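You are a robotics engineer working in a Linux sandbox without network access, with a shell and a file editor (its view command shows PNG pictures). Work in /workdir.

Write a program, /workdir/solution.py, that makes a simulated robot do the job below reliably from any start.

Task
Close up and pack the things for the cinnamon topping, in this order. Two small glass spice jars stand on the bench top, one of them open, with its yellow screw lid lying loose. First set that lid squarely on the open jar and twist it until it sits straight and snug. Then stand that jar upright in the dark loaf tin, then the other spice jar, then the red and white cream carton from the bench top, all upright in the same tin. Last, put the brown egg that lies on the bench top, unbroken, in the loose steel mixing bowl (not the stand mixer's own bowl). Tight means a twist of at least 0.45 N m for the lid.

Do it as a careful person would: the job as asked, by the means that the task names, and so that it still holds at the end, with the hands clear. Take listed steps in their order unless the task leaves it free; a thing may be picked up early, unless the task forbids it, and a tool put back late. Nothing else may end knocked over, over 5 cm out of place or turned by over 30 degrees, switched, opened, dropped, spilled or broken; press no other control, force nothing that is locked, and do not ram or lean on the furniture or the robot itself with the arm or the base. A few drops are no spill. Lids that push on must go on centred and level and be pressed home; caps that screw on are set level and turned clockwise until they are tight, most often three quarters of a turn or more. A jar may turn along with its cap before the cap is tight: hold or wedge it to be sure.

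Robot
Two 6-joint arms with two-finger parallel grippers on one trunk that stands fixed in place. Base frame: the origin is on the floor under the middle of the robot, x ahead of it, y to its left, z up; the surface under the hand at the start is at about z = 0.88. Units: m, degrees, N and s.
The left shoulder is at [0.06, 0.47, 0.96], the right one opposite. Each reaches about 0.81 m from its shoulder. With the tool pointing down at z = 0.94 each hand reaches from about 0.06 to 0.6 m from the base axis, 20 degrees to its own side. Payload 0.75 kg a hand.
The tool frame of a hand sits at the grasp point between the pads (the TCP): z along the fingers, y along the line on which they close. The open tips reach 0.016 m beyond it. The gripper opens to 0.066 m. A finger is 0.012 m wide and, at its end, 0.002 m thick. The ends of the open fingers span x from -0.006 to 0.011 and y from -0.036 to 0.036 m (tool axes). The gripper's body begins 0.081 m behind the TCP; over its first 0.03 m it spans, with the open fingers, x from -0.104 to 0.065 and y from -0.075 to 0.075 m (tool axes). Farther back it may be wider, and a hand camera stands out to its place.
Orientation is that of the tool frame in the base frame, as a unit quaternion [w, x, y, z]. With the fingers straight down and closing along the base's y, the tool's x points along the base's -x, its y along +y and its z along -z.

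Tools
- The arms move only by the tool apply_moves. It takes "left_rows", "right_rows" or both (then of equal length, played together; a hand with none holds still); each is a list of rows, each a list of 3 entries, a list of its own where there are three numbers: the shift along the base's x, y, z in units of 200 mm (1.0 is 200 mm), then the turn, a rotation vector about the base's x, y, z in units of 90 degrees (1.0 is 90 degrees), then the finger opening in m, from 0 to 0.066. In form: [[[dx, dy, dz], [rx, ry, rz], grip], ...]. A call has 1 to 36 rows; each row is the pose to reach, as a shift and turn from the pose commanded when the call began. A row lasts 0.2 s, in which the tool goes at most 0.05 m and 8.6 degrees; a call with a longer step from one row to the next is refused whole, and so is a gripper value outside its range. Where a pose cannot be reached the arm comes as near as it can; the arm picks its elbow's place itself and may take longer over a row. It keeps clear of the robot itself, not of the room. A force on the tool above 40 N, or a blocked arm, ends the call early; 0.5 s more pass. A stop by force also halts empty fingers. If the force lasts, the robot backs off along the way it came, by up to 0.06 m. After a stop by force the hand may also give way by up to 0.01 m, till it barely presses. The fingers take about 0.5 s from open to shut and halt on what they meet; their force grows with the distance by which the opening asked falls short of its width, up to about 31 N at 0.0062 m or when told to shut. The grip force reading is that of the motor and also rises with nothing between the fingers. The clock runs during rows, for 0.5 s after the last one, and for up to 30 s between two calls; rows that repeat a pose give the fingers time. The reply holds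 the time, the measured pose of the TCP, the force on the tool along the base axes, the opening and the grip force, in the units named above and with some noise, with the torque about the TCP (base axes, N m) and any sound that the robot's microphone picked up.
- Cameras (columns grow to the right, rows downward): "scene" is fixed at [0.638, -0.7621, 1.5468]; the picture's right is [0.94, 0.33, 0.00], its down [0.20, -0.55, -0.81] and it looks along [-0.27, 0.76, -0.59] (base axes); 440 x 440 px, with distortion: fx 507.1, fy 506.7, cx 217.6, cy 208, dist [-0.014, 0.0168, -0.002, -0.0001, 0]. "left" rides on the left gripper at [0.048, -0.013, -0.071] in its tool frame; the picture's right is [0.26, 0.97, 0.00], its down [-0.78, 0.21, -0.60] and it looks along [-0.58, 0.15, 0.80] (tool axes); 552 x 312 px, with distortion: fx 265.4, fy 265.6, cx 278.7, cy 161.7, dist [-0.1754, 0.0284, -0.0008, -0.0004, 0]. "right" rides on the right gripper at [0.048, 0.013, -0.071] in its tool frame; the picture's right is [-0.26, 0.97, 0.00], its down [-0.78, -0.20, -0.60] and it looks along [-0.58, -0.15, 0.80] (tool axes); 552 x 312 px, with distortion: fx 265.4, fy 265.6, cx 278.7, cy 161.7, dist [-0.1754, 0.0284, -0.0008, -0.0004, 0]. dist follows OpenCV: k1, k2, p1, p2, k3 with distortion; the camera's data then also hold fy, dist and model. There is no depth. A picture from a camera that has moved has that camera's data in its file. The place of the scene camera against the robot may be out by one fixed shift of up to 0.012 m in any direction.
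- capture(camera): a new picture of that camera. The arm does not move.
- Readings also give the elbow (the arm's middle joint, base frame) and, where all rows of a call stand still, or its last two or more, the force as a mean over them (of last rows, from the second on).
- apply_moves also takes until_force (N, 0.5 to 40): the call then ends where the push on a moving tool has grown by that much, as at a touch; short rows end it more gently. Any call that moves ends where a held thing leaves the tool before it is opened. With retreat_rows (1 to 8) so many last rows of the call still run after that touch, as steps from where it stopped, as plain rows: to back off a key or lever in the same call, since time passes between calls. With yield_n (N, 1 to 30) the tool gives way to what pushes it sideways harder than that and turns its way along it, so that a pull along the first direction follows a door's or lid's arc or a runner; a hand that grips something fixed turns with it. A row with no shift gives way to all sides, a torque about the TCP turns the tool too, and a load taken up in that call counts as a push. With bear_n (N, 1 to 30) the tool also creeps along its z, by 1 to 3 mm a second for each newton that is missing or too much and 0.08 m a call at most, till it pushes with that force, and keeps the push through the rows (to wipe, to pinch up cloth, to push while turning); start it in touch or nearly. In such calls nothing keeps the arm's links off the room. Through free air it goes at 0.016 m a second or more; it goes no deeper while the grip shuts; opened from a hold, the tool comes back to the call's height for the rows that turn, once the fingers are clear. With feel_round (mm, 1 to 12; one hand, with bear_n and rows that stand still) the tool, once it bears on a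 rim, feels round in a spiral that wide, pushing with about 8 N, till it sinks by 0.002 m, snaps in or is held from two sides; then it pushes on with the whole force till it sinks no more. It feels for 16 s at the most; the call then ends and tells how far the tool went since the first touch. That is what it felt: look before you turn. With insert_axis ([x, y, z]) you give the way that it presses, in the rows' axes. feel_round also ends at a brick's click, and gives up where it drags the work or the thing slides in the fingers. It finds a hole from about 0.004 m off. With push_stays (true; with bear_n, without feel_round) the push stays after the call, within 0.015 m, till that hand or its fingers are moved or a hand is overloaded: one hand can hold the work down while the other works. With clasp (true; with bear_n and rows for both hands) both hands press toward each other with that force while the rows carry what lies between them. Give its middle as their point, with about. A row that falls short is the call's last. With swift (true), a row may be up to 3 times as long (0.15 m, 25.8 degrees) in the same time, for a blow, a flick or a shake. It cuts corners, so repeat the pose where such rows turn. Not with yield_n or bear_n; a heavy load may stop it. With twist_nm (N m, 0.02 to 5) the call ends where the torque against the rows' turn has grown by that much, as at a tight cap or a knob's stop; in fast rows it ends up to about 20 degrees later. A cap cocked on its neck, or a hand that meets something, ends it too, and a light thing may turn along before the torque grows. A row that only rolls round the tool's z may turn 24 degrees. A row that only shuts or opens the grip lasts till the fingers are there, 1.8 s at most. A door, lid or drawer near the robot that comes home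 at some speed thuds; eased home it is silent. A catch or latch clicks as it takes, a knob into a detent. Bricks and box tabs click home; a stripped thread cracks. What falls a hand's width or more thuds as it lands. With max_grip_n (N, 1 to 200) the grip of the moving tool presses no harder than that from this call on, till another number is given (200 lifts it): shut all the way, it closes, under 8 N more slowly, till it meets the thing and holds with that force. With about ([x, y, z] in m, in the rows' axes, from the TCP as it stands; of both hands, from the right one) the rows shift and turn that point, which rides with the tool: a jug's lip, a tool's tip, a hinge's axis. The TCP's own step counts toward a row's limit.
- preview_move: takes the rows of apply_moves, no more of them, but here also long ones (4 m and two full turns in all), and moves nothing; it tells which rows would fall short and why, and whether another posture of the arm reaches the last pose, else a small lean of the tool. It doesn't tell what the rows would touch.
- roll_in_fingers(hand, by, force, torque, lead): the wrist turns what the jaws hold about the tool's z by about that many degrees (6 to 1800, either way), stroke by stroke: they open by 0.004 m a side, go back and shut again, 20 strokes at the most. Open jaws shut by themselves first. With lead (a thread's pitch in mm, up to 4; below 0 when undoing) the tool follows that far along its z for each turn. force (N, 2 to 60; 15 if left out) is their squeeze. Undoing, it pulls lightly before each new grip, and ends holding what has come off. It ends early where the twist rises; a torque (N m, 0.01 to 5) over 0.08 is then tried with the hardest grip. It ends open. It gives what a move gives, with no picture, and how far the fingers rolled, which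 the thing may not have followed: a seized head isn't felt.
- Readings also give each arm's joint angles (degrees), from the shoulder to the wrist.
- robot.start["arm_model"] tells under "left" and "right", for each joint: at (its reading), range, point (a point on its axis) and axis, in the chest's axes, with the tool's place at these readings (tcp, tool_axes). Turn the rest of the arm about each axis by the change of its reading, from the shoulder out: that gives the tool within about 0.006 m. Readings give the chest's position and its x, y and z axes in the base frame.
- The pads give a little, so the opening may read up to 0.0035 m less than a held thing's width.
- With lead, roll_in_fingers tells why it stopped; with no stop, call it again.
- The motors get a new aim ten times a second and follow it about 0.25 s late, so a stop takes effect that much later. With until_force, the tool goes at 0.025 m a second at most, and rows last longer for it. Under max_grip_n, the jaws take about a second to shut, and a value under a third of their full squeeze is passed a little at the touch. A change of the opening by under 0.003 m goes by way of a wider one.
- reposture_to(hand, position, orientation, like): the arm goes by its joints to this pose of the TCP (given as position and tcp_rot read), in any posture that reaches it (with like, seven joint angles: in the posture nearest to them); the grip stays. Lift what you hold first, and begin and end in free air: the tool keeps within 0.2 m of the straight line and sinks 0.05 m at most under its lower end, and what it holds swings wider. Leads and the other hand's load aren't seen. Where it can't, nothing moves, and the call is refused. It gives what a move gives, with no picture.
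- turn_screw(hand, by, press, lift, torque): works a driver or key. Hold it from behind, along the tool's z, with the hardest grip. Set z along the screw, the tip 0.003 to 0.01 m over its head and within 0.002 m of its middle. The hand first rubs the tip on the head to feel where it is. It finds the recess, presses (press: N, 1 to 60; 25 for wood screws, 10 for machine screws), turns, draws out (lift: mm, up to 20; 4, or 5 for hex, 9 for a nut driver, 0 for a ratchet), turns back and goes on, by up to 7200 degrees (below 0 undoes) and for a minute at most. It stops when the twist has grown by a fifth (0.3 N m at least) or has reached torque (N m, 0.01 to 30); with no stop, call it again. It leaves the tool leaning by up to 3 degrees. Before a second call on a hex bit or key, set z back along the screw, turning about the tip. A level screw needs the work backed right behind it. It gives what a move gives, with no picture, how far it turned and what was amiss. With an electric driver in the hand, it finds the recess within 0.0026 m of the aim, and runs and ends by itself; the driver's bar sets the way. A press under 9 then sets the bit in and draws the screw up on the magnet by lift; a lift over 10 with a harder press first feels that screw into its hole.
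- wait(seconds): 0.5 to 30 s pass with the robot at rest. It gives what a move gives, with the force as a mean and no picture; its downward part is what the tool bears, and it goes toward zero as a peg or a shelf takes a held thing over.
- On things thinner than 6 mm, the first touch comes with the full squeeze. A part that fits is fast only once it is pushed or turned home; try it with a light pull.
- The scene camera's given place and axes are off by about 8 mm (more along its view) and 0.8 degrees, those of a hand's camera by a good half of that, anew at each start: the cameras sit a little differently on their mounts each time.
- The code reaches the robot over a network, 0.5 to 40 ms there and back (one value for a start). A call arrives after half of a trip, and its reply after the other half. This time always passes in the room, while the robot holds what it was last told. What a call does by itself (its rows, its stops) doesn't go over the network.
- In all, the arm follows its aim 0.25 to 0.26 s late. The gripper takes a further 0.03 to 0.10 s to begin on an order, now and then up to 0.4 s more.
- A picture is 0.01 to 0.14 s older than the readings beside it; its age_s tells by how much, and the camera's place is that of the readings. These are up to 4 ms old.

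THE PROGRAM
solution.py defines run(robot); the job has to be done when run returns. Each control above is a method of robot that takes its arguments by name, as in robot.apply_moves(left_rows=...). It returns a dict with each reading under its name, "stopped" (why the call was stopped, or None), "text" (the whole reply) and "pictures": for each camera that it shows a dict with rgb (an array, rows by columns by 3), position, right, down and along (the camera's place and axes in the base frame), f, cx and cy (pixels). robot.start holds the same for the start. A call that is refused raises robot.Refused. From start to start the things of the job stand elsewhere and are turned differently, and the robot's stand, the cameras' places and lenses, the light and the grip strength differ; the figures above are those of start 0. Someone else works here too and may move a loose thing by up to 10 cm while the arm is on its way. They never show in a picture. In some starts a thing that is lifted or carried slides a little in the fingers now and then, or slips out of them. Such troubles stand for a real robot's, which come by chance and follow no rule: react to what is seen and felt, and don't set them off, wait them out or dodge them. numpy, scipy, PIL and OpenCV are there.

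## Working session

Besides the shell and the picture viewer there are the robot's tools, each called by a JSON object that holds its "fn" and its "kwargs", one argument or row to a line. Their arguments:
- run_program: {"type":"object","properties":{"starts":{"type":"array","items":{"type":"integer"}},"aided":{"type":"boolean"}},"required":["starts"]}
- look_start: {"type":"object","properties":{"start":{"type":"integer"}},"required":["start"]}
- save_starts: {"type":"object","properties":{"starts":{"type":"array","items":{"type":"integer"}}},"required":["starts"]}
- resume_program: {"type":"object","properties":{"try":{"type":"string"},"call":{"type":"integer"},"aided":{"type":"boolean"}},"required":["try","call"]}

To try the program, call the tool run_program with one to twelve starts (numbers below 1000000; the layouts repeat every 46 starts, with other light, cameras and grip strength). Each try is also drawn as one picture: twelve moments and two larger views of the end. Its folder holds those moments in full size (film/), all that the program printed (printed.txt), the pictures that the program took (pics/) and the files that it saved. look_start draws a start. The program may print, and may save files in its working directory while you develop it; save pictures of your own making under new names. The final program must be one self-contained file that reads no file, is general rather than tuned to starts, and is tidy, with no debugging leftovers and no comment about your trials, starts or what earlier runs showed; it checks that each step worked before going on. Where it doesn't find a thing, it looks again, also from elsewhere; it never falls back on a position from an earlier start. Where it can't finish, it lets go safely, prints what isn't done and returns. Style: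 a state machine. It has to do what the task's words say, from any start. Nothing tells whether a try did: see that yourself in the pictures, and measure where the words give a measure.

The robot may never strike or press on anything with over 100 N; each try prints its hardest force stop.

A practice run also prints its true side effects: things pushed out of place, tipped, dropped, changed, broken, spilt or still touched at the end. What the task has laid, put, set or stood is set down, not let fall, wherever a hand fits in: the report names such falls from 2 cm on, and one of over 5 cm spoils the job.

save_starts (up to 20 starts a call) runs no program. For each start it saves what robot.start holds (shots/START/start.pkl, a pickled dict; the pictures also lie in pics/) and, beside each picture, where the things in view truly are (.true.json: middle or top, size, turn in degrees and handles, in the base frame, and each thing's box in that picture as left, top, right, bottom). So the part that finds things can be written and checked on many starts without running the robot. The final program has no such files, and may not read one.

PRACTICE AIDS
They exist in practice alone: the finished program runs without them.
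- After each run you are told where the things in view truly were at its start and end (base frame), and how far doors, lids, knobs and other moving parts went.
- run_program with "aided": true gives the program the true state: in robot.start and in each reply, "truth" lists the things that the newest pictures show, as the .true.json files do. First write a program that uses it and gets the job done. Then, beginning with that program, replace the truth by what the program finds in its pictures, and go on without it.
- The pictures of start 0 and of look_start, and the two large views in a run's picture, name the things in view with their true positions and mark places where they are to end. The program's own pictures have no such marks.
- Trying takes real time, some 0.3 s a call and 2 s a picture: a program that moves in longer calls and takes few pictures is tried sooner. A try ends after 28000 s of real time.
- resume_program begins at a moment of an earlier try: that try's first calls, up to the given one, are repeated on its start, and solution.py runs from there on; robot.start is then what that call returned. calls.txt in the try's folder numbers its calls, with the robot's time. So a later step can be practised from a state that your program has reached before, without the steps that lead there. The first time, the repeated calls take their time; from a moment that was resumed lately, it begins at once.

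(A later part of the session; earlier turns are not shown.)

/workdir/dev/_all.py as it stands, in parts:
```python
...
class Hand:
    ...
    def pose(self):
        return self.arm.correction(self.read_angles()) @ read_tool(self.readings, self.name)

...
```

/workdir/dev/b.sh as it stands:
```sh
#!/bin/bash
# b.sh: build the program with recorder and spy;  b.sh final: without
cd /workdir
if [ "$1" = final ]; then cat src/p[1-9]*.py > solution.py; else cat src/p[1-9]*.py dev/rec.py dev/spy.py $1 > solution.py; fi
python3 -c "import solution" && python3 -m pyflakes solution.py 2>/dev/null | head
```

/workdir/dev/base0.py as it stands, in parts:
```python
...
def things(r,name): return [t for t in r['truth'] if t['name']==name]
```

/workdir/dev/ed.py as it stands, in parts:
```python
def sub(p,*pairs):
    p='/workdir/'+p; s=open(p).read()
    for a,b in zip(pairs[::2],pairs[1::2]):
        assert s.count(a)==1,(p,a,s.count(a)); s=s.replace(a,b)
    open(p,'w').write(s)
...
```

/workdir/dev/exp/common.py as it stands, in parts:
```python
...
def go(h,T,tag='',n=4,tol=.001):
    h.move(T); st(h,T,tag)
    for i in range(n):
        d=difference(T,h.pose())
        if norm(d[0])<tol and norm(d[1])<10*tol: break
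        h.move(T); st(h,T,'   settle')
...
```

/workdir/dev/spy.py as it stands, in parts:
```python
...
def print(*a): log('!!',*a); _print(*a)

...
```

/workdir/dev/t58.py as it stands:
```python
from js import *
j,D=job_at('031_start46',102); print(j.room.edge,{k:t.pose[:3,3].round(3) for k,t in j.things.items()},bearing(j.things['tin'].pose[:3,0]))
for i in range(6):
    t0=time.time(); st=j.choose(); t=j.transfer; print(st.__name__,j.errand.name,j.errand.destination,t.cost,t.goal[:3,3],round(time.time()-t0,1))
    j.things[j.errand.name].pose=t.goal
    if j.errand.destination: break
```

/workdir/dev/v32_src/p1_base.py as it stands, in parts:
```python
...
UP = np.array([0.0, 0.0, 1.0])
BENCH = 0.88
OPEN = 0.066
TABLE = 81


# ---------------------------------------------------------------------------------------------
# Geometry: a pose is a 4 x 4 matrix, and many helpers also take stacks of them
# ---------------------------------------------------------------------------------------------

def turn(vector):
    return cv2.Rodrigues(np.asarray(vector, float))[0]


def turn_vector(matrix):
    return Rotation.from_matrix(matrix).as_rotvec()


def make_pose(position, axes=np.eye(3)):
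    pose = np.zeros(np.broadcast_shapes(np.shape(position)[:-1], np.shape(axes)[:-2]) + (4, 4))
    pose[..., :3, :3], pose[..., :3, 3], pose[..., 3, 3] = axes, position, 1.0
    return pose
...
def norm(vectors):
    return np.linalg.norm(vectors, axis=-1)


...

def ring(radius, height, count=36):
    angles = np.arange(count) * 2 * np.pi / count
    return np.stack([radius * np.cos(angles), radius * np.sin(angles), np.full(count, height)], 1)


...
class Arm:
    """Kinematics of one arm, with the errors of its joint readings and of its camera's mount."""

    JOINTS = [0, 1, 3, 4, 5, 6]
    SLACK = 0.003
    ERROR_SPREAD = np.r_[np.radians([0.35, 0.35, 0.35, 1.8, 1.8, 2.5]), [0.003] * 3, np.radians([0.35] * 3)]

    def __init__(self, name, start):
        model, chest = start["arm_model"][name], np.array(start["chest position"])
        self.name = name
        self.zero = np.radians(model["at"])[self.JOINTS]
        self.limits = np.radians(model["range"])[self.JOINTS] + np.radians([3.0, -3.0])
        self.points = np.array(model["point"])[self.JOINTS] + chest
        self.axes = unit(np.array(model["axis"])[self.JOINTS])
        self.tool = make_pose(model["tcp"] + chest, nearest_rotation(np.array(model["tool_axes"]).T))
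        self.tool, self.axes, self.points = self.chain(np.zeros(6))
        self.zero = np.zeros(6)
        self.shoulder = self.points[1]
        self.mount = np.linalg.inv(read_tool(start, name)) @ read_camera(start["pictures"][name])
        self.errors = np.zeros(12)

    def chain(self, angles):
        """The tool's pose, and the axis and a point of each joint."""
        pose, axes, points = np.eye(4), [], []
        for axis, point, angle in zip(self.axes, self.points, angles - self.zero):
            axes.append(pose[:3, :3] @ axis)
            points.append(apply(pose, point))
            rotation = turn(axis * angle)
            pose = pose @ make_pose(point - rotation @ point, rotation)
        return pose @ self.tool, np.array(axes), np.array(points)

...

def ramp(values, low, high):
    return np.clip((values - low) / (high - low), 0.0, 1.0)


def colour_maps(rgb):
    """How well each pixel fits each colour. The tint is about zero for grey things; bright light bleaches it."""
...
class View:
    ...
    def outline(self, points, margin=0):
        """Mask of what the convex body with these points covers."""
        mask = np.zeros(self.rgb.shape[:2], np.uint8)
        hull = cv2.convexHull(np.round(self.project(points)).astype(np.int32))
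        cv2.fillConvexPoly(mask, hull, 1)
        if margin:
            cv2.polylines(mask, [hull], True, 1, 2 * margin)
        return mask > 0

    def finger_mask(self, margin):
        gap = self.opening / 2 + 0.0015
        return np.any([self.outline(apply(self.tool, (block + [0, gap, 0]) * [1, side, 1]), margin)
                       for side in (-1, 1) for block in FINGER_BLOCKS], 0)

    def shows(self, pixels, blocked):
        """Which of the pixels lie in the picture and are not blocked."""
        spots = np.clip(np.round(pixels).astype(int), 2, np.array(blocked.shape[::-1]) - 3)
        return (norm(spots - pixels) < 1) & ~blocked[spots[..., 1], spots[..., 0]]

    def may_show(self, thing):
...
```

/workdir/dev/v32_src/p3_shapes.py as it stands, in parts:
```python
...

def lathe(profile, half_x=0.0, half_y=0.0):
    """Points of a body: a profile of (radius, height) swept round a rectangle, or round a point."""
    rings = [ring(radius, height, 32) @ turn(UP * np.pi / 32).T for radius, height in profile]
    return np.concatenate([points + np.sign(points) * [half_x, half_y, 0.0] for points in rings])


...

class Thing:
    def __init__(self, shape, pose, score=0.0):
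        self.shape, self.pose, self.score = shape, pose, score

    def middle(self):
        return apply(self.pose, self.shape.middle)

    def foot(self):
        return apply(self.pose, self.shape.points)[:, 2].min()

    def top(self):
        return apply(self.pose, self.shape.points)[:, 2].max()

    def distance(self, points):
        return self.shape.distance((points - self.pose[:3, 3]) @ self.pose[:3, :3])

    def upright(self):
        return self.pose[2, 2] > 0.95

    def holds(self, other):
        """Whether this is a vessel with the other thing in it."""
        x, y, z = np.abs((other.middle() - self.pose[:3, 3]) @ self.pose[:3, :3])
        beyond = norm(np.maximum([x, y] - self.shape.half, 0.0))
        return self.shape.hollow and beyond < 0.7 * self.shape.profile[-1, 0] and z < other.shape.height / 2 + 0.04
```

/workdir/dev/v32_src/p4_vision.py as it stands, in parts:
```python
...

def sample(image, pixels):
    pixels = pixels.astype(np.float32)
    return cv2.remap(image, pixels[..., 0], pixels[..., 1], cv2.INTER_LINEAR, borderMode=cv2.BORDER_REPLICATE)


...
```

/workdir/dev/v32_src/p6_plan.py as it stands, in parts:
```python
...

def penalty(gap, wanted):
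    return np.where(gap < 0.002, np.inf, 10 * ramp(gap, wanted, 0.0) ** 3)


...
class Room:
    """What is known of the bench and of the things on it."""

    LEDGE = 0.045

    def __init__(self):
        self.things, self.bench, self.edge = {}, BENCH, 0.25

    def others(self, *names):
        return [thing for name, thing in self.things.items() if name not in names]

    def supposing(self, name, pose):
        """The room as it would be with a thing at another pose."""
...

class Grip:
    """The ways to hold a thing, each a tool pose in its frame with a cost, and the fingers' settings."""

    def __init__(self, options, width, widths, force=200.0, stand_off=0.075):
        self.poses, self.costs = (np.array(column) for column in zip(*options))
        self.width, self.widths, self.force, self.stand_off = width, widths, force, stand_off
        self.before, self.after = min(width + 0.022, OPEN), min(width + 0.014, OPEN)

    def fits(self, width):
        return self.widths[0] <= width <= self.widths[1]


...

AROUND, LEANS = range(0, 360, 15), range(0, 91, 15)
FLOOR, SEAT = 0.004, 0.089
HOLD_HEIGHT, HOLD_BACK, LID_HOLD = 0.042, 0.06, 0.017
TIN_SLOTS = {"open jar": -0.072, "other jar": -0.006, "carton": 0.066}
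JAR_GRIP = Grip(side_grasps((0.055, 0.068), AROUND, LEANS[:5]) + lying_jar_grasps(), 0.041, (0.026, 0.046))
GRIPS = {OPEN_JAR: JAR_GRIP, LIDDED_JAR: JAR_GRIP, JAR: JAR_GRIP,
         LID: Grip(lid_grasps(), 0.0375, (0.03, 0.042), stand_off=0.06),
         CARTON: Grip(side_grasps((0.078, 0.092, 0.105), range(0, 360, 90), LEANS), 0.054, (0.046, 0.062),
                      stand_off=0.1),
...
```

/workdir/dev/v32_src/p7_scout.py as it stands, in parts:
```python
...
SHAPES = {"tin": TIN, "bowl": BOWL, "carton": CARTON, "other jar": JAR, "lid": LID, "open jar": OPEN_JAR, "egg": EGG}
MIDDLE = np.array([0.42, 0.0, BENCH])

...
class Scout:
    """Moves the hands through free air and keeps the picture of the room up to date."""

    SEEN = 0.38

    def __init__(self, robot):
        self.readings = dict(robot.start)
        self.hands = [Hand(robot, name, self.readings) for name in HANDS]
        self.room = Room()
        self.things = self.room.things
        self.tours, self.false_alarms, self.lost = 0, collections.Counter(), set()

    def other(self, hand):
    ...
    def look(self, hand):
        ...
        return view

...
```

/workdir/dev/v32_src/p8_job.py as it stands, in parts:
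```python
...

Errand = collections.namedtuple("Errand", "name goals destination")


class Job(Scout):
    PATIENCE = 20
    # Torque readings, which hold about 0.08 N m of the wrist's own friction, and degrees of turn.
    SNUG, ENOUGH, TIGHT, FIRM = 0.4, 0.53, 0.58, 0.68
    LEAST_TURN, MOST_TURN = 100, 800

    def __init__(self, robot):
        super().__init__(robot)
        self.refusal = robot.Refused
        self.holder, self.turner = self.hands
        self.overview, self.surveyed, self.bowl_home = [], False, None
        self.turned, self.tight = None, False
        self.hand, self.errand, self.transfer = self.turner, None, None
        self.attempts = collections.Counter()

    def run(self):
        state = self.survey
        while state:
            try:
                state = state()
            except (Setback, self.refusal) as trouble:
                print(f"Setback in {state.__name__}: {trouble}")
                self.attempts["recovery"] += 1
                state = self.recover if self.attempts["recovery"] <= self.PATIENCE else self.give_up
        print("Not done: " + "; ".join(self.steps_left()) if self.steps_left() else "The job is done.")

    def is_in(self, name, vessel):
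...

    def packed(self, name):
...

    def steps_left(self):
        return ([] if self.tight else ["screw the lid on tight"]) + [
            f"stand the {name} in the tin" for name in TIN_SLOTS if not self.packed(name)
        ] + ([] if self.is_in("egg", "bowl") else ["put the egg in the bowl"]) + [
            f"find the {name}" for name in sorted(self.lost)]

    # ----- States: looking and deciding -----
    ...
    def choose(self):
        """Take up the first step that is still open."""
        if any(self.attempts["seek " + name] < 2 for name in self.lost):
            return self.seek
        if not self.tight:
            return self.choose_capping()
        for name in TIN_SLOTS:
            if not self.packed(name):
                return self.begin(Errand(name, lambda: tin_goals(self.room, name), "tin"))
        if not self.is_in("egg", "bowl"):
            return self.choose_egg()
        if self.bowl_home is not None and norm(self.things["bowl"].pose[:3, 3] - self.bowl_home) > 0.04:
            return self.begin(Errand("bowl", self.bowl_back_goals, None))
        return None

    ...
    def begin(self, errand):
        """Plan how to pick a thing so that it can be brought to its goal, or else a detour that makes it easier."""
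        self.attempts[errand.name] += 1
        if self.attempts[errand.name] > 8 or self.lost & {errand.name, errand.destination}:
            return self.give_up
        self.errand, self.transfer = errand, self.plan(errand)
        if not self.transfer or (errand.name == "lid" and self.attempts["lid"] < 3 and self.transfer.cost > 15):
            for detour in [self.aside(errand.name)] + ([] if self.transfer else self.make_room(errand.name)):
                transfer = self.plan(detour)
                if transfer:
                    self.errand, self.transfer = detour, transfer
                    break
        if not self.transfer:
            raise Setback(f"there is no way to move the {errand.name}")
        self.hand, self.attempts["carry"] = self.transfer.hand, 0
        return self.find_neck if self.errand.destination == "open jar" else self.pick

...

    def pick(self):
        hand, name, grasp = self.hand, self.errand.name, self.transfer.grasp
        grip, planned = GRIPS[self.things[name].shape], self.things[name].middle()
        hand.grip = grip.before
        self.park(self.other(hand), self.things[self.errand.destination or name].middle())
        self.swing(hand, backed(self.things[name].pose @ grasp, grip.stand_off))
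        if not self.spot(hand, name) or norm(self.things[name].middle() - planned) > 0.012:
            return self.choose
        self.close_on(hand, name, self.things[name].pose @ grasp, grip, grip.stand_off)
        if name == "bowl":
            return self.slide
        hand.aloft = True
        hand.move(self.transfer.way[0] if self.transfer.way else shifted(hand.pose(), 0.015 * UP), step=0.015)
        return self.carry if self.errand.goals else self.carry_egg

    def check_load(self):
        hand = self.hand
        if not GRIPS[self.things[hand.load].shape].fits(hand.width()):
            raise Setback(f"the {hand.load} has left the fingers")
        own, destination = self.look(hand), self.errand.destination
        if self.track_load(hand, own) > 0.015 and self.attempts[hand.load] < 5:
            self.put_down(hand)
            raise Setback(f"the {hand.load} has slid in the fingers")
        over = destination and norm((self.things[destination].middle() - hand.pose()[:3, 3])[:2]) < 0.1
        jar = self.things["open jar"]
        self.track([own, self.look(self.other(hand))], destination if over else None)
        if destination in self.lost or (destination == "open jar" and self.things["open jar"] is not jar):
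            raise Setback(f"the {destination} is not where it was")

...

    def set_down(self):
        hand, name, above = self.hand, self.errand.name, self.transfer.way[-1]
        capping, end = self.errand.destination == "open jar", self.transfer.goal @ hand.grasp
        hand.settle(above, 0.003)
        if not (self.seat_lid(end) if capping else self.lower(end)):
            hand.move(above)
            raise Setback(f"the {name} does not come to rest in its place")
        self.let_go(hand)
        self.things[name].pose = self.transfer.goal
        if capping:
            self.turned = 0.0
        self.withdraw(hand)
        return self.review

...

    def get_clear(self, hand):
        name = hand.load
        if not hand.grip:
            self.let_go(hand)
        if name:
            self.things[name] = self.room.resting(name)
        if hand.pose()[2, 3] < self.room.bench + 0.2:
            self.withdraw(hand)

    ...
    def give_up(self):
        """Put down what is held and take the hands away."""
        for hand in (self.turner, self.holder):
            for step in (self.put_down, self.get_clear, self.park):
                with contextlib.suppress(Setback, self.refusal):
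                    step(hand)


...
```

```bash
cd /workdir && python3 - <<'F'
import sys; sys.path.insert(0,'dev')
from ed import *
P='src/p1_base.py'
sub(P,'''BENCH = 0.88
OPEN = 0.066
TABLE = 81
''','''NOMINAL_BENCH = 0.88
OPEN = 0.066
''','''def ramp(values, low, high):
    return np.clip((values - low) / (high - low), 0.0, 1.0)


def colour_maps''','''# ---------------------------------------------------------------------------------------------
# Pictures
# ---------------------------------------------------------------------------------------------

def finger_block(*sections):
    """Points of a piece of a finger, between sections of (z, lowest x, highest x, thickness)."""
    return np.array([[x, y, z] for z, x_low, x_high, thickness in np.linspace(*sections, 5)
                     for x in (x_low, x_high) for y in (0.0, thickness)])


FINGER_BLOCKS = [finger_block((0.016, -0.006, 0.006, 0.002), (-0.045, -0.019, 0.026, 0.020)),
                 finger_block((-0.045, -0.019, 0.026, 0.020), (-0.085, -0.030, 0.026, 0.035))]


def colour_maps''','''def ring(radius''','''def ramp(values, low, high):
    return np.clip((values - low) / (high - low), 0.0, 1.0)


def ring(radius''','''        return mask


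def finger_block(*sections):
    """Points of a piece of a finger, between sections of (z, lowest x, highest x, thickness)."""
    return np.array([[x, y, z] for z, x_low, x_high, thickness in np.linspace(*sections, 5)
                     for x in (x_low, x_high) for y in (0.0, thickness)])


FINGER_BLOCKS = [finger_block((0.016, -0.006, 0.006, 0.002), (-0.045, -0.019, 0.026, 0.020)),
                 finger_block((-0.045, -0.019, 0.026, 0.020), (-0.085, -0.030, 0.026, 0.035))]
''','''        return mask
''','''        self.zero = np.radians(model["at"])[self.JOINTS]
''','',
'''        self.tool, self.axes, self.points = self.chain(np.zeros(6))
        self.zero = np.zeros(6)
''','''        # The model is given at the start's angles; it is kept as it stands with all angles zero.
        self.tool, self.axes, self.points = self.chain(-np.radians(model["at"])[self.JOINTS])
''','''angles - self.zero):''','''angles):''',
'''    JOINTS = [0, 1, 3, 4, 5, 6]
    SLACK = 0.003
    ERROR_SPREAD''','''    JOINTS = [0, 1, 3, 4, 5, 6]  # those of the seven readings that move
    SLACK = 0.003  # how much the arm has to stay short of its full stretch
    # How far the six joint readings, the camera's place and its axes may be off.
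    ERROR_SPREAD''')
sub('src/p4_vision.py','''def sample(image, pixels):''','''TABLE = 81  # cells across the outline in which edges are noted for each of its points


def sample(image, pixels):''')
sub('src/p3_shapes.py','''def lathe(profile''','''FLOOR = 0.004  # the bottom of a vessel, over the bench
SEAT = 0.089  # the lower rim of a lid that sits loose on the open jar, over the jar's foot


def lathe(profile''','''class Thing:
''','''class Thing:
    """A shape at a pose, with the score of the fit by which it was seen there."""

''')
P='src/p6_plan.py'
sub(P,'{}, BENCH, 0.25','{}, NOMINAL_BENCH, 0.0','''AROUND, LEANS = range(0, 360, 15), range(0, 91, 15)
FLOOR, SEAT = 0.004, 0.089
HOLD_HEIGHT, HOLD_BACK, LID_HOLD = 0.042, 0.06, 0.017
TIN_SLOTS = {"open jar": -0.072, "other jar": -0.006, "carton": 0.066}
''','','''class Grip:
''','''AROUND, LEANS = range(0, 360, 15), range(0, 91, 15)
HOLD_HEIGHT, HOLD_BACK = 0.042, 0.06  # where the jar is held while its lid is turned, and the way in to there
LID_HOLD = 0.017  # where the lid is gripped to be turned, over its lower rim
TIN_SLOTS = {"open jar": -0.072, "other jar": -0.006, "carton": 0.066}  # along the tin, in the order of packing


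class Grip:
''','''    LEDGE = 0.045
''','''    LEDGE = 0.045  # how far the robot's own ledge lies below the bench top
''','''def penalty(gap, wanted):
''','''def penalty(gap, wanted):
    """The cost of a gap that is smaller than wanted; a touch is ruled out."""
''','''    """The ways to hold a thing, each a tool pose in its frame with a cost, and the fingers' settings."""''',
'''    """The ways to hold a thing, each a tool pose in its frame with a cost; its width, the openings that show
    it to be held, the squeeze, and how far before the grasp the hand stops for a last look."""''')
sub('src/p7_scout.py','MIDDLE = np.array([0.42, 0.0, BENCH])','MIDDLE = np.array([0.42, 0.0, NOMINAL_BENCH])  # where an idle hand looks','    SEEN = 0.38\n','    SEEN = 0.38  # the score from which a fit is trusted as a measurement\n')
P='src/p8_job.py'
sub(P,'''Errand = collections''','''# A thing to move, a function that gives its goals and their costs (none for the egg), and what it goes in or on.
Errand = collections''','''class Job(Scout):
    PATIENCE = 20
''','''class Job(Scout):
    """survey -> choose, which takes up the first open step, and to which every step comes back by review:

        choose -> [find_neck] -> pick -> carry -> set_down -> review     a jar, the lid or the carton
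        choose -> hold_jar -> tighten ... -> release_jar -> review       the lid is screwed tight
        choose -> pick -> carry_egg -> review                            the egg
        choose -> pick -> slide -> review                                the bowl, into reach and back
        choose -> seek -> choose                                         a thing is lost

    A state whose check fails leads to recover, and too many of those to give_up.
    """

    MOST_SETBACKS, MOST_ATTEMPTS = 30, 12
''','''        self.refusal = robot.Refused
''','','''            except (Setback, self.refusal) as trouble:
                print(f"Setback in {state.__name__}: {trouble}")
                self.attempts["recovery"] += 1
                state = self.recover if self.attempts["recovery"] <= self.PATIENCE else self.give_up
''','''            except Exception as trouble:  # a failed check, a refused call or a fault: none may leave the hands shut
                print(f"{type(trouble).__name__} in {state.__name__}: {trouble}")
                self.attempts["recovery"] += 1
                state = self.recover if self.attempts["recovery"] <= self.MOST_SETBACKS else self.give_up
''','''    def steps_left(self):
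        return ([] if self.tight else ["screw the lid on tight"]) + [
            f"stand the {name} in the tin" for name in TIN_SLOTS if not self.packed(name)
        ] + ([] if self.is_in("egg", "bowl") else ["put the egg in the bowl"]) + [
            f"find the {name}" for name in sorted(self.lost)]
''','''    def bowl_at_home(self):
        return self.bowl_home is None or norm(self.things["bowl"].pose[:3, 3] - self.bowl_home) < 0.04

    def steps_left(self):
        steps = {"screw the lid on tight": self.tight,
                 **{f"stand the {name} in the tin": self.packed(name) for name in TIN_SLOTS},
                 "put the egg in the bowl": self.is_in("egg", "bowl"),
                 "slide the bowl back to its place": self.bowl_at_home(),
                 **{f"find the {name}": False for name in sorted(self.lost)}}
        return [step for step, done in steps.items() if not done]
''','''        if self.bowl_home is not None and norm(self.things["bowl"].pose[:3, 3] - self.bowl_home) > 0.04:
''','''        if not self.bowl_at_home():
''','''self.attempts[errand.name] > 8 or''','''self.attempts[errand.name] > self.MOST_ATTEMPTS or''',
'''contextlib.suppress(Setback, self.refusal)''','''contextlib.suppress(Exception)''',
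'''    def pick(self):
''','''    def pick(self):
        """Look at the thing from close by, grip it and lift it."""
''','''    def check_load(self):
''','''    def check_load(self):
        """Check that the thing is still well held, and that its destination is still in its place."""
''','''    def set_down(self):
''','''    def set_down(self):
        """Lower the thing until it is borne, and only then let it go."""
''','''    def get_clear(self, hand):
''','''    def get_clear(self, hand):
        """Open a hand that bears nothing and take it away from the things."""
''')
F
grep -n "BENCH\|\.edge" src/*.py | cut -c1-150 | head -40
```

```text
src/p1_base.py:18:NOMINAL_BENCH = 0.88
src/p4_vision.py:168:            edges, turns = self.edges(rim[0, 2]), [yawed(yaw) for yaw in range(0, shape.symmetry + 1, 4)]
src/p4_vision.py:197:        lines = np.clip(self.edges(-0.002).real, 0.0, None).mean(1)
src/p6_plan.py:63:        self.things, self.bench, self.edge = {}, NOMINAL_BENCH, 0.0
src/p6_plan.py:102:        beside = np.hypot(np.maximum(self.edge - points[..., 0], 0.0), np.maximum(height, 0.0))
src/p6_plan.py:120:        back = (centres[..., 0] + BODY_SPHERES[:, 3]).max(-1) - np.maximum(self.edge + 0.26, tools[..., 0, 3] + 0.04)
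src/p6_plan.py:309:            + 6 * ramp(places[:, 0] - room.edge, 0.04, 0.02))
src/p6_plan.py:314:    places = np.array([[room.edge + depth, y, room.bench]
src/p6_plan.py:327:    places = np.array([[room.edge + depth, y, room.bench]
src/p6_plan.py:335:        extra = (25 + away + 50 * np.maximum(norm(ways) - 0.4, 0.0) + 10 * (places[:, 0] < room.edge + 0.06)
src/p7_scout.py:8:MIDDLE = np.array([0.42, 0.0, NOMINAL_BENCH])  # where an idle hand looks
src/p8_job.py:79:        self.room.edge, self.surveyed = Plan(views, self.room.bench).front_edge(), True
src/p8_job.py:439:        inward = np.array([self.room.edge + 0.036 - jar.pose[0, 3], 0.0, 0.0])
```

```bash
cd /workdir && grep -ln "\bBENCH\b" dev/*.py | head -20; sed -i 's/\bBENCH\b/NOMINAL_BENCH/g' dev/t19.py dev/t33.py dev/rec.py dev/spy.py dev/lib.py 2>/dev/null; bash dev/b.sh; awk 'length>120' src/*.py; cd dev; python3 t58.py; cd ..; rm -rf dev/v34_src; cp -r src dev/v34_src
```

```text
dev/_all.py
0.246 {'tin': array([0.41, 0.02, 0.88]), 'bowl': array([ 0.66, -0.28,  0.88]), 'carton': array([0.43, 0.35, 0.88]), 'other jar': array([0.29, 0.19, 0.88]), 'lid': array([ 0.33, -0.04,  0.88]), 'open jar': array([ 0.29, -0.02,  0.88]), 'egg': array([ 0.28, -0.33,  0.88])} 93.09331697567677
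pick open jar None 28.065746596608225 [ 0.28 -0.15  0.88] 1.9
pick lid None 25.016361719898697 [ 0.3  -0.03  0.88] 0.3
find_neck lid open jar 5.99947075487576 [ 0.28 -0.15  0.97] 0.1
```

{"fn": "run_program", "kwargs": {
  "starts": [23000,23002,23004,23006,23007,23010,23012,23015,23016,23018,23019,23025],
  "aided": true
}}

```text
start 23000: the program ran to its end; ended at 451 s after 253 calls; force stops 0; side effects: none; picture: runs/034_start23000/film.png
truly, at the start (base frame, m): spice jar middle [0.4, -0.166, 0.93], turned 113.0 degrees; tin top [0.416, 0.02, 0.884], turned 93.0 degrees; spice jar middle [0.299, 0.19, 0.93], turned 9.0 degrees; single cream carton middle [0.435, 0.357, 0.946], turned -38.0 degrees; egg middle [0.285, -0.323, 0.899], turned 34.0 degrees; bowl top [0.661, -0.28, 0.884], turned -158.0 degrees; lid middle [0.435, 0.357, 1.011], turned -38.0 degrees; lid middle [0.31, -0.12, 0.889], turned -90.0 degrees; lid middle [0.299, 0.19, 0.974], turned 9.0 degrees; loaf tin middle [0.416, 0.02, 0.915], turned 93.0 degrees; stand mixer beater middle [0.7, 0.49, 1.011], turned to 0.0 degrees (shut 0.0, open 180.0); mixer bowl middle [0.7, 0.472, 0.996], turned -90.0 degrees; steel mixing bowl middle [0.661, -0.28, 0.927], turned -158.0 degrees; microwave power dial middle [0.646, 0.741, 1.074], turned to 180.0 degrees (shut 0.0, open 180.0)
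truly, at the end (base frame, m): spice jar middle [0.423, -0.049, 0.934], turned 108.0 degrees; tin top [0.416, 0.02, 0.884], turned 93.0 degrees; spice jar middle [0.42, 0.013, 0.934], turned 15.0 degrees; single cream carton middle [0.414, 0.086, 0.95], turned -86.0 degrees; egg middle [0.655, -0.282, 0.903], turned -59.0 degrees; bowl top [0.661, -0.28, 0.884], turned -158.0 degrees; lid middle [0.414, 0.086, 1.015], turned -86.0 degrees; lid middle [0.423, -0.049, 0.979], turned -14.0 degrees; lid middle [0.42, 0.013, 0.978], turned 15.0 degrees
truly, parts that move: stand mixer beater turns from 0 (shut) to 180 (open) degrees: 0 at the start, 0 to 0 on the way, 0 at the end; microwave power dial turns from 0 (shut) to 180 (open) degrees: 180 at the start, 180 to 180 on the way, 180 at the end; second steel cabinet drawer slides from 0 (shut) to 475 (open) mm: 0 at the start, 0 to 0 on the way, 0 at the end; top steel cabinet drawer slides from 0 (shut) to 475 (open) mm: 0 at the start, 0 to 0 on the way, 0 at the end; stand mixer head turns from 0 (shut) to 50 (open) degrees: -0 at the start, -0 to -0 on the way, -0 at the end; dial turns from 0 (shut) to 355 (open) degrees: 0 at the start, 0 to 0 on the way, 0 at the end
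The job is done.

start 23002: the program ran to its end; ended at 493 s after 276 calls; force stops 0; side effects: none; picture: runs/034_start23002/film.png
truly, at the start (base frame, m): spice jar middle [0.386, -0.049, 0.93], turned -70.0 degrees; tin top [0.417, 0.143, 0.884], turned -95.0 degrees; spice jar middle [0.294, 0.373, 0.93], turned -116.0 degrees; single cream carton middle [0.402, 0.339, 0.946], turned -178.0 degrees; egg middle [0.421, -0.27, 0.899], turned 144.0 degrees; lid middle [0.402, 0.339, 1.011], turned -178.0 degrees; lid middle [0.294, 0.373, 0.974], turned -116.0 degrees; loaf tin middle [0.417, 0.143, 0.915], turned -95.0 degrees; baking tray middle [0.384, -0.653, 0.893], turned -82.0 degrees; stiff baking liner middle [0.384, -0.653, 0.882], turned -82.0 degrees; lid middle [0.31, -0.02, 0.889], turned -90.0 degrees; raw bun middle [0.616, 0.18, 0.902]; raw dough twist middle [0.403, -0.778, 0.894]; raw bun middle [0.62, 0.365, 0.905]; small baking tray middle [0.645, 0.27, 0.893], turned -92.0 degrees
truly, at the end (base frame, m): spice jar middle [0.413, 0.066, 0.934], turned -63.0 degrees; tin top [0.417, 0.143, 0.884], turned -95.0 degrees; spice jar middle [0.418, 0.135, 0.934], turned -111.0 degrees; single cream carton middle [0.426, 0.208, 0.95], turned 172.0 degrees; lid middle [0.426, 0.208, 1.015], turned 172.0 degrees; lid middle [0.418, 0.135, 0.978], turned -111.0 degrees; loaf tin middle [0.417, 0.143, 0.915], turned -95.0 degrees; lid middle [0.413, 0.066, 0.979], turned 19.0 degrees; baking tray middle [0.384, -0.653, 0.893], turned -82.0 degrees; stiff baking liner middle [0.384, -0.653, 0.882], turned -82.0 degrees; raw bun middle [0.62, 0.365, 0.905]
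truly, parts that move: top steel cabinet drawer slides from 0 (shut) to 475 (open) mm: 0 at the start, 0 to 0 on the way, 0 at the end; second steel cabinet drawer slides from 0 (shut) to 475 (open) mm: 0 at the start, 0 to 0 on the way, 0 at the end; right bench fridge door turns from 0 (shut) to 105 (open) degrees: 0 at the start, 0 to 0 on the way, 0 at the end; stand mixer beater turns from 0 (shut) to 180 (open) degrees: 0 at the start, 0 to 0 on the way, 0 at the end; dial turns from 0 (shut) to 355 (open) degrees: 0 at the start, 0 to 0 on the way, 0 at the end
Setback in pick: the left arm was stopped: stopped in row 8 (left hand): the held thing left the tool; the commanded pose is now the measured one
Setback in carry: the other jar has slid in the fingers
The job is done.

start 23004: the program ran to its end; ended at 472 s after 262 calls; force stops 0; side effects: none; picture: runs/034_start23004/film.png
truly, at the start (base frame, m): spice jar middle [0.406, -0.211, 0.93], turned 83.0 degrees; tin top [0.44, 0.05, 0.884], turned -90.0 degrees; spice jar middle [0.316, 0.168, 0.93], turned -139.0 degrees; single cream carton middle [0.373, 0.26, 0.946], turned 4.0 degrees; egg middle [0.524, -0.385, 0.9], turned 165.0 degrees; bowl top [0.674, -0.231, 0.884], turned -82.0 degrees; lid middle [0.373, 0.26, 1.011], turned 4.0 degrees; lid middle [0.31, -0.07, 0.889], turned -90.0 degrees; lid middle [0.316, 0.168, 0.974], turned -139.0 degrees; loaf tin middle [0.44, 0.05, 0.915], turned -90.0 degrees; stand mixer beater middle [0.7, 0.54, 1.011], turned to 0.0 degrees (shut 0.0, open 180.0); mixer bowl middle [0.7, 0.522, 0.996], turned -90.0 degrees; raw bun middle [0.62, 0.315, 0.905]
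truly, at the end (base frame, m): spice jar middle [0.444, -0.019, 0.934], turned 95.0 degrees; tin top [0.44, 0.05, 0.884], turned -90.0 degrees; spice jar middle [0.445, 0.041, 0.934], turned -154.0 degrees; single cream carton middle [0.441, 0.114, 0.95], turned -1.0 degrees; egg middle [0.674, -0.227, 0.903], turned -45.0 degrees; bowl top [0.672, -0.232, 0.884], turned -77.0 degrees; lid middle [0.441, 0.114, 1.015], turned -1.0 degrees; lid middle [0.445, 0.041, 0.978], turned -154.0 degrees; lid middle [0.444, -0.019, 0.979], turned 7.0 degrees; baking tray middle [0.384, -0.703, 0.893], turned -82.0 degrees
truly, parts that move: stand mixer beater turns from 0 (shut) to 180 (open) degrees: 0 at the start, 0 to 0 on the way, 0 at the end; top steel cabinet drawer slides from 0 (shut) to 475 (open) mm: 0 at the start, 0 to 0 on the way, 0 at the end; second steel cabinet drawer slides from 0 (shut) to 475 (open) mm: 0 at the start, 0 to 0 on the way, 0 at the end; dial turns from 0 (shut) to 355 (open) degrees: 0 at the start, 0 to 0 on the way, 0 at the end
The job is done.

start 23006: the program ran to its end; ended at 396 s after 209 calls; force stops 0; side effects: none; picture: runs/034_start23006/film.png
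truly, at the start (base frame, m): spice jar middle [0.273, -0.133, 0.93], turned 174.0 degrees; tin top [0.427, 0.105, 0.884], turned -93.0 degrees; spice jar middle [0.289, 0.227, 0.93], turned -7.0 degrees; single cream carton middle [0.402, 0.346, 0.946], turned -38.0 degrees; egg middle [0.268, -0.345, 0.899], turned -45.0 degrees; bowl top [0.638, -0.232, 0.884], turned 31.0 degrees; lid middle [0.402, 0.346, 1.011], turned -38.0 degrees; lid middle [0.31, -0.07, 0.889], turned -90.0 degrees; lid middle [0.289, 0.227, 0.974], turned -7.0 degrees; loaf tin middle [0.427, 0.105, 0.915], turned -93.0 degrees; stand mixer beater middle [0.7, 0.54, 1.011], turned to 0.0 degrees (shut 0.0, open 180.0); mixer bowl middle [0.7, 0.522, 0.996], turned -90.0 degrees; raw bun middle [0.62, 0.315, 0.905]
truly, at the end (base frame, m): spice jar middle [0.424, 0.031, 0.934], turned 168.0 degrees; tin top [0.427, 0.105, 0.884], turned -93.0 degrees; spice jar middle [0.429, 0.095, 0.934], turned -9.0 degrees; single cream carton middle [0.43, 0.172, 0.95], turned -92.0 degrees; egg middle [0.637, -0.231, 0.903], turned 74.0 degrees; bowl top [0.639, -0.231, 0.884], turned 31.0 degrees; lid middle [0.43, 0.172, 1.015], turned -92.0 degrees; lid middle [0.429, 0.095, 0.978], turned -9.0 degrees; loaf tin middle [0.427, 0.105, 0.915], turned -93.0 degrees; lid middle [0.424, 0.031, 0.979], turned 80.0 degrees; baking tray middle [0.384, -0.703, 0.893], turned -82.0 degrees; stiff baking liner middle [0.384, -0.703, 0.882], turned -82.0 degrees; raw bun middle [0.62, 0.315, 0.905]
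truly, parts that move: stand mixer beater turns from 0 (shut) to 180 (open) degrees: 0 at the start, 0 to 0 on the way, 0 at the end; top steel cabinet drawer slides from 0 (shut) to 475 (open) mm: 0 at the start, 0 to 0 on the way, 0 at the end; second steel cabinet drawer slides from 0 (shut) to 475 (open) mm: 0 at the start, 0 to 0 on the way, 0 at the end; dry goods cupboard door turns from 0 (shut) to 108 (open) degrees: 0 at the start, 0 to 0 on the way, 0 at the end; dial turns from 0 (shut) to 355 (open) degrees: 0 at the start, 0 to 0 on the way, 0 at the end
The job is done.

start 23007: the program ran to its end; ended at 516 s after 277 calls; force stops 0; side effects: none; picture: runs/034_start23007/film.png
truly, at the start (base frame, m): spice jar middle [0.546, -0.276, 0.93], turned 94.0 degrees; tin top [0.468, -0.034, 0.884], turned 88.0 degrees; spice jar middle [0.352, 0.054, 0.93], turned -147.0 degrees; single cream carton middle [0.339, 0.185, 0.946], turned 106.0 degrees; egg middle [0.379, -0.316, 0.899], turned 15.0 degrees; bowl top [0.71, -0.167, 0.884], turned 95.0 degrees; lid middle [0.339, 0.185, 1.011], turned 106.0 degrees; baking tray middle [0.434, -0.803, 0.893], turned -82.0 degrees; stiff baking liner middle [0.434, -0.803, 0.882], turned -82.0 degrees; raw dough twist middle [0.452, -0.928, 0.894]
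truly, at the end (base frame, m): spice jar middle [0.467, -0.103, 0.934], turned 128.0 degrees; tin top [0.468, -0.034, 0.884], turned 88.0 degrees; spice jar middle [0.47, -0.039, 0.934], turned -179.0 degrees; single cream carton middle [0.469, 0.034, 0.95], turned 86.0 degrees; egg middle [0.699, -0.178, 0.903], turned 87.0 degrees; bowl top [0.715, -0.167, 0.884], turned 87.0 degrees; lid middle [0.467, -0.103, 0.979], turned 32.0 degrees; lid middle [0.469, 0.034, 1.015], turned 86.0 degrees; lid middle [0.47, -0.039, 0.978], turned -179.0 degrees
truly, parts that move: top steel cabinet drawer slides from 0 (shut) to 475 (open) mm: 0 at the start, 0 to 0 on the way, 0 at the end; second steel cabinet drawer slides from 0 (shut) to 475 (open) mm: 0 at the start, 0 to 0 on the way, 0 at the end
The job is done.

start 23010: the program ran to its end; ended at 475 s after 263 calls; force stops 0; side effects: none; picture: runs/034_start23010/film.png
truly, at the start (base frame, m): spice jar middle [0.447, -0.194, 0.93], turned -153.0 degrees; tin top [0.466, 0.089, 0.884], turned 179.0 degrees; spice jar middle [0.387, 0.358, 0.93], turned -6.0 degrees; single cream carton middle [0.49, 0.413, 0.946], turned -41.0 degrees; egg middle [0.492, -0.254, 0.9], turned -20.0 degrees; lid middle [0.41, -0.07, 0.889], turned -90.0 degrees; lid middle [0.387, 0.358, 0.974], turned -6.0 degrees; loaf tin middle [0.466, 0.089, 0.915], turned 179.0 degrees; lid middle [0.49, 0.413, 1.011], turned -41.0 degrees
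truly, at the end (base frame, m): spice jar middle [0.54, 0.086, 0.934], turned -97.0 degrees; tin top [0.466, 0.089, 0.884], turned 179.0 degrees; spice jar middle [0.47, 0.088, 0.934], turned -36.0 degrees; single cream carton middle [0.403, 0.086, 0.95], turned -92.0 degrees; lid middle [0.403, 0.086, 1.015], turned -92.0 degrees; lid middle [0.47, 0.088, 0.978], turned -36.0 degrees; loaf tin middle [0.466, 0.089, 0.915], turned 179.0 degrees; lid middle [0.54, 0.086, 0.979], turned 53.0 degrees
truly, parts that move: top steel cabinet drawer slides from 0 (shut) to 475 (open) mm: 0 at the start, 0 to 0 on the way, 0 at the end; second steel cabinet drawer slides from 0 (shut) to 475 (open) mm: 0 at the start, 0 to 0 on the way, 0 at the end; right bench fridge door turns from 0 (shut) to 105 (open) degrees: 0 at the start, 0 to 0 on the way, 0 at the end; stand mixer beater turns from 0 (shut) to 180 (open) degrees: 0 at the start, 0 to 0 on the way, 0 at the end; stand mixer head turns from 0 (shut) to 50 (open) degrees: -0 at the start, -0 to -0 on the way, -0 at the end
The job is done.

start 23012: the program ran to its end; ended at 510 s after 272 calls; force stops 0; side effects: none; picture: runs/034_start23012/film.png
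truly, at the start (base frame, m): spice jar middle [0.371, -0.206, 0.93], turned 178.0 degrees; tin top [0.49, 0.05, 0.884], turned -90.0 degrees; spice jar middle [0.383, 0.272, 0.93], turned -43.0 degrees; single cream carton middle [0.485, 0.329, 0.946], turned 167.0 degrees; egg middle [0.586, -0.346, 0.9], turned 76.0 degrees; bowl top [0.74, -0.187, 0.884], turned -92.0 degrees; lid middle [0.383, 0.272, 0.974], turned -43.0 degrees; lid middle [0.36, -0.07, 0.889], turned -90.0 degrees; loaf tin middle [0.49, 0.05, 0.915], turned -90.0 degrees; lid middle [0.485, 0.329, 1.011], turned 167.0 degrees
truly, at the end (base frame, m): spice jar middle [0.49, -0.023, 0.934], turned 149.0 degrees; spice jar middle [0.494, 0.044, 0.934], turned -58.0 degrees; single cream carton middle [0.491, 0.111, 0.95], turned -180.0 degrees; egg middle [0.733, -0.184, 0.903], turned 84.0 degrees; bowl top [0.738, -0.187, 0.884], turned -87.0 degrees; lid middle [0.491, 0.111, 1.015], turned -180.0 degrees; lid middle [0.494, 0.044, 0.978], turned -58.0 degrees
truly, parts that move: top steel cabinet drawer slides from 0 (shut) to 475 (open) mm: 0 at the start, 0 to 0 on the way, 0 at the end; second steel cabinet drawer slides from 0 (shut) to 475 (open) mm: 0 at the start, 0 to 0 on the way, 0 at the end; stand mixer beater turns from 0 (shut) to 180 (open) degrees: 0 at the start, 0 to 0 on the way, 0 at the end; stand mixer head turns from 0 (shut) to 50 (open) degrees: -0 at the start, -0 to -0 on the way, -0 at the end; microwave power dial turns from 0 (shut) to 180 (open) degrees: 180 at the start, 180 to 180 on the way, 180 at the end
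The job is done.

start 23015: the program ran to its end; ended at 516 s after 281 calls; force stops 0; side effects: none; picture: runs/034_start23015/film.png
truly, at the start (base frame, m): spice jar middle [0.495, -0.174, 0.93], turned 161.0 degrees; tin top [0.49, 0.1, 0.884], turned -90.0 degrees; spice jar middle [0.329, 0.155, 0.93], turned 166.0 degrees; single cream carton middle [0.363, 0.338, 0.946], turned -161.0 degrees; egg middle [0.531, -0.252, 0.899], turned -111.0 degrees; lid middle [0.329, 0.155, 0.974], turned 166.0 degrees; lid middle [0.363, 0.338, 1.011], turned -161.0 degrees; lid middle [0.36, -0.02, 0.889], turned -90.0 degrees; loaf tin middle [0.49, 0.1, 0.915], turned -90.0 degrees
truly, at the end (base frame, m): spice jar middle [0.494, 0.025, 0.934], turned 170.0 degrees; spice jar middle [0.493, 0.09, 0.934], turned 166.0 degrees; single cream carton middle [0.492, 0.164, 0.95], turned -178.0 degrees; lid middle [0.492, 0.164, 1.015], turned -178.0 degrees; lid middle [0.493, 0.09, 0.978], turned 166.0 degrees; baking tray middle [0.434, -0.653, 0.893], turned -82.0 degrees; stiff baking liner middle [0.434, -0.653, 0.882], turned -82.0 degrees; loaf tin middle [0.49, 0.1, 0.915], turned -90.0 degrees
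truly, parts that move: top steel cabinet drawer slides from 0 (shut) to 475 (open) mm: 0 at the start, 0 to 0 on the way, 0 at the end; second steel cabinet drawer slides from 0 (shut) to 475 (open) mm: 0 at the start, 0 to 0 on the way, 0 at the end; dial turns from 0 (shut) to 355 (open) degrees: 0 at the start, 0 to 0 on the way, 0 at the end
The job is done.

start 23016: the program ran to its end; ended at 523 s after 285 calls; force stops 0; side effects: none; picture: runs/034_start23016/film.png
truly, at the start (base frame, m): spice jar middle [0.335, -0.213, 0.93], turned 139.0 degrees; tin top [0.49, 0.1, 0.884], turned -90.0 degrees; spice jar middle [0.346, 0.22, 0.93], turned -171.0 degrees; single cream carton middle [0.46, 0.419, 0.946], turned 85.0 degrees; egg middle [0.479, -0.124, 0.899], turned 16.0 degrees; bowl top [0.678, -0.18, 0.884], turned 20.0 degrees; lid middle [0.346, 0.22, 0.974], turned -171.0 degrees; lid middle [0.36, -0.02, 0.889], turned -90.0 degrees; loaf tin middle [0.49, 0.1, 0.915], turned -90.0 degrees; lid middle [0.46, 0.419, 1.011], turned 85.0 degrees
truly, at the end (base frame, m): spice jar middle [0.491, 0.021, 0.934], turned 155.0 degrees; spice jar middle [0.494, 0.089, 0.934], turned -171.0 degrees; single cream carton middle [0.491, 0.163, 0.95], turned 90.0 degrees; egg middle [0.679, -0.191, 0.903], turned 109.0 degrees; bowl top [0.678, -0.179, 0.884], turned 29.0 degrees; lid middle [0.491, 0.163, 1.015], turned 90.0 degrees; lid middle [0.494, 0.089, 0.978], turned -171.0 degrees; baking tray middle [0.434, -0.653, 0.893], turned -82.0 degrees; stiff baking liner middle [0.434, -0.653, 0.882], turned -82.0 degrees; loaf tin middle [0.49, 0.1, 0.915], turned -90.0 degrees
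truly, parts that move: top steel cabinet drawer slides from 0 (shut) to 475 (open) mm: 0 at the start, 0 to 0 on the way, 0 at the end; second steel cabinet drawer slides from 0 (shut) to 475 (open) mm: 0 at the start, 0 to 0 on the way, 0 at the end; stand mixer beater turns from 0 (shut) to 180 (open) degrees: 0 at the start, 0 to 0 on the way, 0 at the end; stand mixer head turns from 0 (shut) to 50 (open) degrees: -0 at the start, -0 to -0 on the way, -0 at the end; dial turns from 0 (shut) to 355 (open) degrees: 0 at the start, 0 to 0 on the way, 0 at the end
The job is done.

start 23018: the program ran to its end; ended at 713 s after 340 calls; force stops 7, the hardest at 40 N; side effects: egg broken; tin was pushed out of place; picture: runs/034_start23018/film.png
truly, at the start (base frame, m): spice jar middle [0.446, -0.294, 0.93], turned 50.0 degrees; tin top [0.49, 0.0, 0.884], turned -90.0 degrees; spice jar middle [0.354, 0.113, 0.93], turned -26.0 degrees; single cream carton middle [0.337, 0.254, 0.946], turned 79.0 degrees; egg middle [0.548, -0.168, 0.9], turned -144.0 degrees; lid middle [0.354, 0.113, 0.974], turned -26.0 degrees; lid middle [0.337, 0.254, 1.011], turned 79.0 degrees; lid middle [0.36, -0.12, 0.889], turned -90.0 degrees; loaf tin middle [0.49, 0.0, 0.915], turned -90.0 degrees
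truly, at the end (base frame, m): spice jar middle [0.542, -0.191, 0.934], turned 41.0 degrees; tin top [0.579, -0.137, 0.884], turned -130.0 degrees; spice jar middle [0.581, -0.138, 0.934], turned -81.0 degrees; single cream carton middle [0.623, -0.098, 0.95], turned 138.0 degrees; lid middle [0.542, -0.191, 0.979], turned -27.0 degrees; lid middle [0.581, -0.138, 0.978], turned -81.0 degrees
truly, parts that move: top steel cabinet drawer slides from 0 (shut) to 475 (open) mm: 0 at the start, 0 to 0 on the way, 0 at the end; second steel cabinet drawer slides from 0 (shut) to 475 (open) mm: 0 at the start, 0 to 0 on the way, 0 at the end; stand mixer beater turns from 0 (shut) to 180 (open) degrees: 0 at the start, 0 to 0 on the way, 0 at the end; dial turns from 0 (shut) to 355 (open) degrees: 0 at the start, 0 to 0 on the way, 0 at the end
Setback in carry: there is no way to bring the carton to its place
Setback in carry: the left arm was stopped: stopped in row 14 (left hand): the force on the tool passed its limit at 40 N (the readings are from after the stop); the commanded pose is now the measured one
Setback in carry: there is no way to bring the carton to its place
Setback in carry: the left arm was stopped: stopped in row 3 (left hand): the force on the tool passed its limit at 40 N (the readings are from after the stop); the commanded pose is now the measured one
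Setback in carry: the left arm was stopped: stopped in row 4 (left hand): the force on the tool passed its limit at 40 N (the readings are from after the stop); the commanded pose is now the measured one
Setback in carry: the left arm was stopped: stopped in row 4 (left hand): the force on the tool passed its limit at 40 N (the readings are from after the stop); the commanded pose is now the measured one
Setback in set_down: the right arm was stopped: stopped in row 3 (right hand): the force on the tool passed its limit at 40 N (the readings are from after the stop); the commanded pose is now the measured one
Setback in set_down: the right arm was stopped: stopped in row 3 (right hand): the force on the tool passed its limit at 40 N (the readings are from after the stop); the commanded pose is now the measured one
Setback in set_down: the right arm was stopped: stopped in row 3 (right hand): the force on the tool passed its limit at 40 N (the readings are from after the stop); the commanded pose is now the measured one
Setback in carry: there is no way to bring the carton to its place
Setback in carry: there is no way to bring the carton to its place
Setback in carry: there is no way to bring the carton to its place
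Setback in carry_egg: the right arm was stopped: stopped in row 30 (right hand): the held thing left the tool; the commanded pose is now the measured one
Setback in carry_egg: the egg has left the fingers
The job is done.

start 23019: the program ran to its end; ended at 797 s after 508 calls; force stops 0; side effects: none; picture: runs/034_start23019/film.png
truly, at the start (base frame, m): spice jar middle [0.288, -0.308, 0.93], turned 14.0 degrees; tin top [0.44, 0.0, 0.884], turned -90.0 degrees; spice jar middle [0.286, 0.065, 0.93], turned -156.0 degrees; single cream carton middle [0.347, 0.272, 0.946], turned -163.0 degrees; egg middle [0.3, -0.383, 0.899], turned -83.0 degrees; lid middle [0.347, 0.272, 1.011], turned -163.0 degrees; lid middle [0.31, -0.12, 0.889], turned -90.0 degrees; lid middle [0.286, 0.065, 0.974], turned -156.0 degrees; loaf tin middle [0.44, 0.0, 0.915], turned -90.0 degrees; stand mixer beater middle [0.7, 0.49, 1.011], turned to 0.0 degrees (shut 0.0, open 180.0); mixer bowl middle [0.7, 0.472, 0.996], turned -90.0 degrees; microwave power dial middle [0.646, 0.741, 1.074], turned to 180.0 degrees (shut 0.0, open 180.0)
truly, at the end (base frame, m): spice jar middle [0.446, -0.066, 0.934], turned 44.0 degrees; tin top [0.44, 0.0, 0.884], turned -90.0 degrees; spice jar middle [0.442, -0.005, 0.934], turned -156.0 degrees; single cream carton middle [0.441, 0.064, 0.95], turned -179.0 degrees; lid middle [0.441, 0.064, 1.015], turned -179.0 degrees; lid middle [0.446, -0.066, 0.979], turned 0.0 degrees; lid middle [0.442, -0.005, 0.978], turned -156.0 degrees
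truly, parts that move: stand mixer beater turns from 0 (shut) to 180 (open) degrees: 0 at the start, 0 to 0 on the way, 0 at the end; microwave power dial turns from 0 (shut) to 180 (open) degrees: 180 at the start, 180 to 180 on the way, 180 at the end; top steel cabinet drawer slides from 0 (shut) to 475 (open) mm: 0 at the start, 0 to 0 on the way, 0 at the end; second steel cabinet drawer slides from 0 (shut) to 475 (open) mm: 0 at the start, 0 to 0 on the way, 0 at the end; dry goods cupboard door turns from 0 (shut) to 108 (open) degrees: 0 at the start, 0 to 0 on the way, 0 at the end
Setback in carry: the open jar is not where it was
Setback in set_down: the lid does not come to rest in its place
Setback in set_down: the lid does not come to rest in its place
Setback in set_down: the lid does not come to rest in its place
Setback in set_down: the lid does not come to rest in its place
The job is done.

start 23025: the program ran to its end; ended at 469 s after 253 calls; force stops 0; side effects: none; picture: runs/034_start23025/film.png
truly, at the start (base frame, m): spice jar middle [0.362, -0.108, 0.93], turned -106.0 degrees; tin top [0.49, 0.1, 0.884], turned -90.0 degrees; spice jar middle [0.383, 0.251, 0.93], turned 1.0 degrees; single cream carton middle [0.357, 0.437, 0.946], turned 66.0 degrees; egg middle [0.44, -0.196, 0.899], turned 127.0 degrees; lid middle [0.383, 0.251, 0.974], turned 1.0 degrees; lid middle [0.36, -0.02, 0.889], turned -90.0 degrees; loaf tin middle [0.49, 0.1, 0.915], turned -90.0 degrees; lid middle [0.357, 0.437, 1.011], turned 66.0 degrees; steel mixing bowl middle [0.588, -0.176, 0.927], turned 168.0 degrees
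truly, at the end (base frame, m): spice jar middle [0.494, 0.022, 0.934], turned -125.0 degrees; tin top [0.49, 0.1, 0.884], turned -90.0 degrees; spice jar middle [0.493, 0.091, 0.934], turned 2.0 degrees; single cream carton middle [0.493, 0.164, 0.95], turned 0.0 degrees; egg middle [0.58, -0.179, 0.903], turned -71.0 degrees; lid middle [0.493, 0.164, 1.015], turned 0.0 degrees; lid middle [0.493, 0.091, 0.978], turned 2.0 degrees; baking tray middle [0.434, -0.653, 0.893], turned -82.0 degrees; stiff baking liner middle [0.434, -0.653, 0.882], turned -82.0 degrees; loaf tin middle [0.49, 0.1, 0.915], turned -90.0 degrees
truly, parts that move: top steel cabinet drawer slides from 0 (shut) to 475 (open) mm: 0 at the start, 0 to 0 on the way, 0 at the end; second steel cabinet drawer slides from 0 (shut) to 475 (open) mm: 0 at the start, 0 to 0 on the way, 0 at the end; right bench fridge door turns from 0 (shut) to 105 (open) degrees: 0 at the start, 0 to 0 on the way, 0 at the end
The job is done.
```

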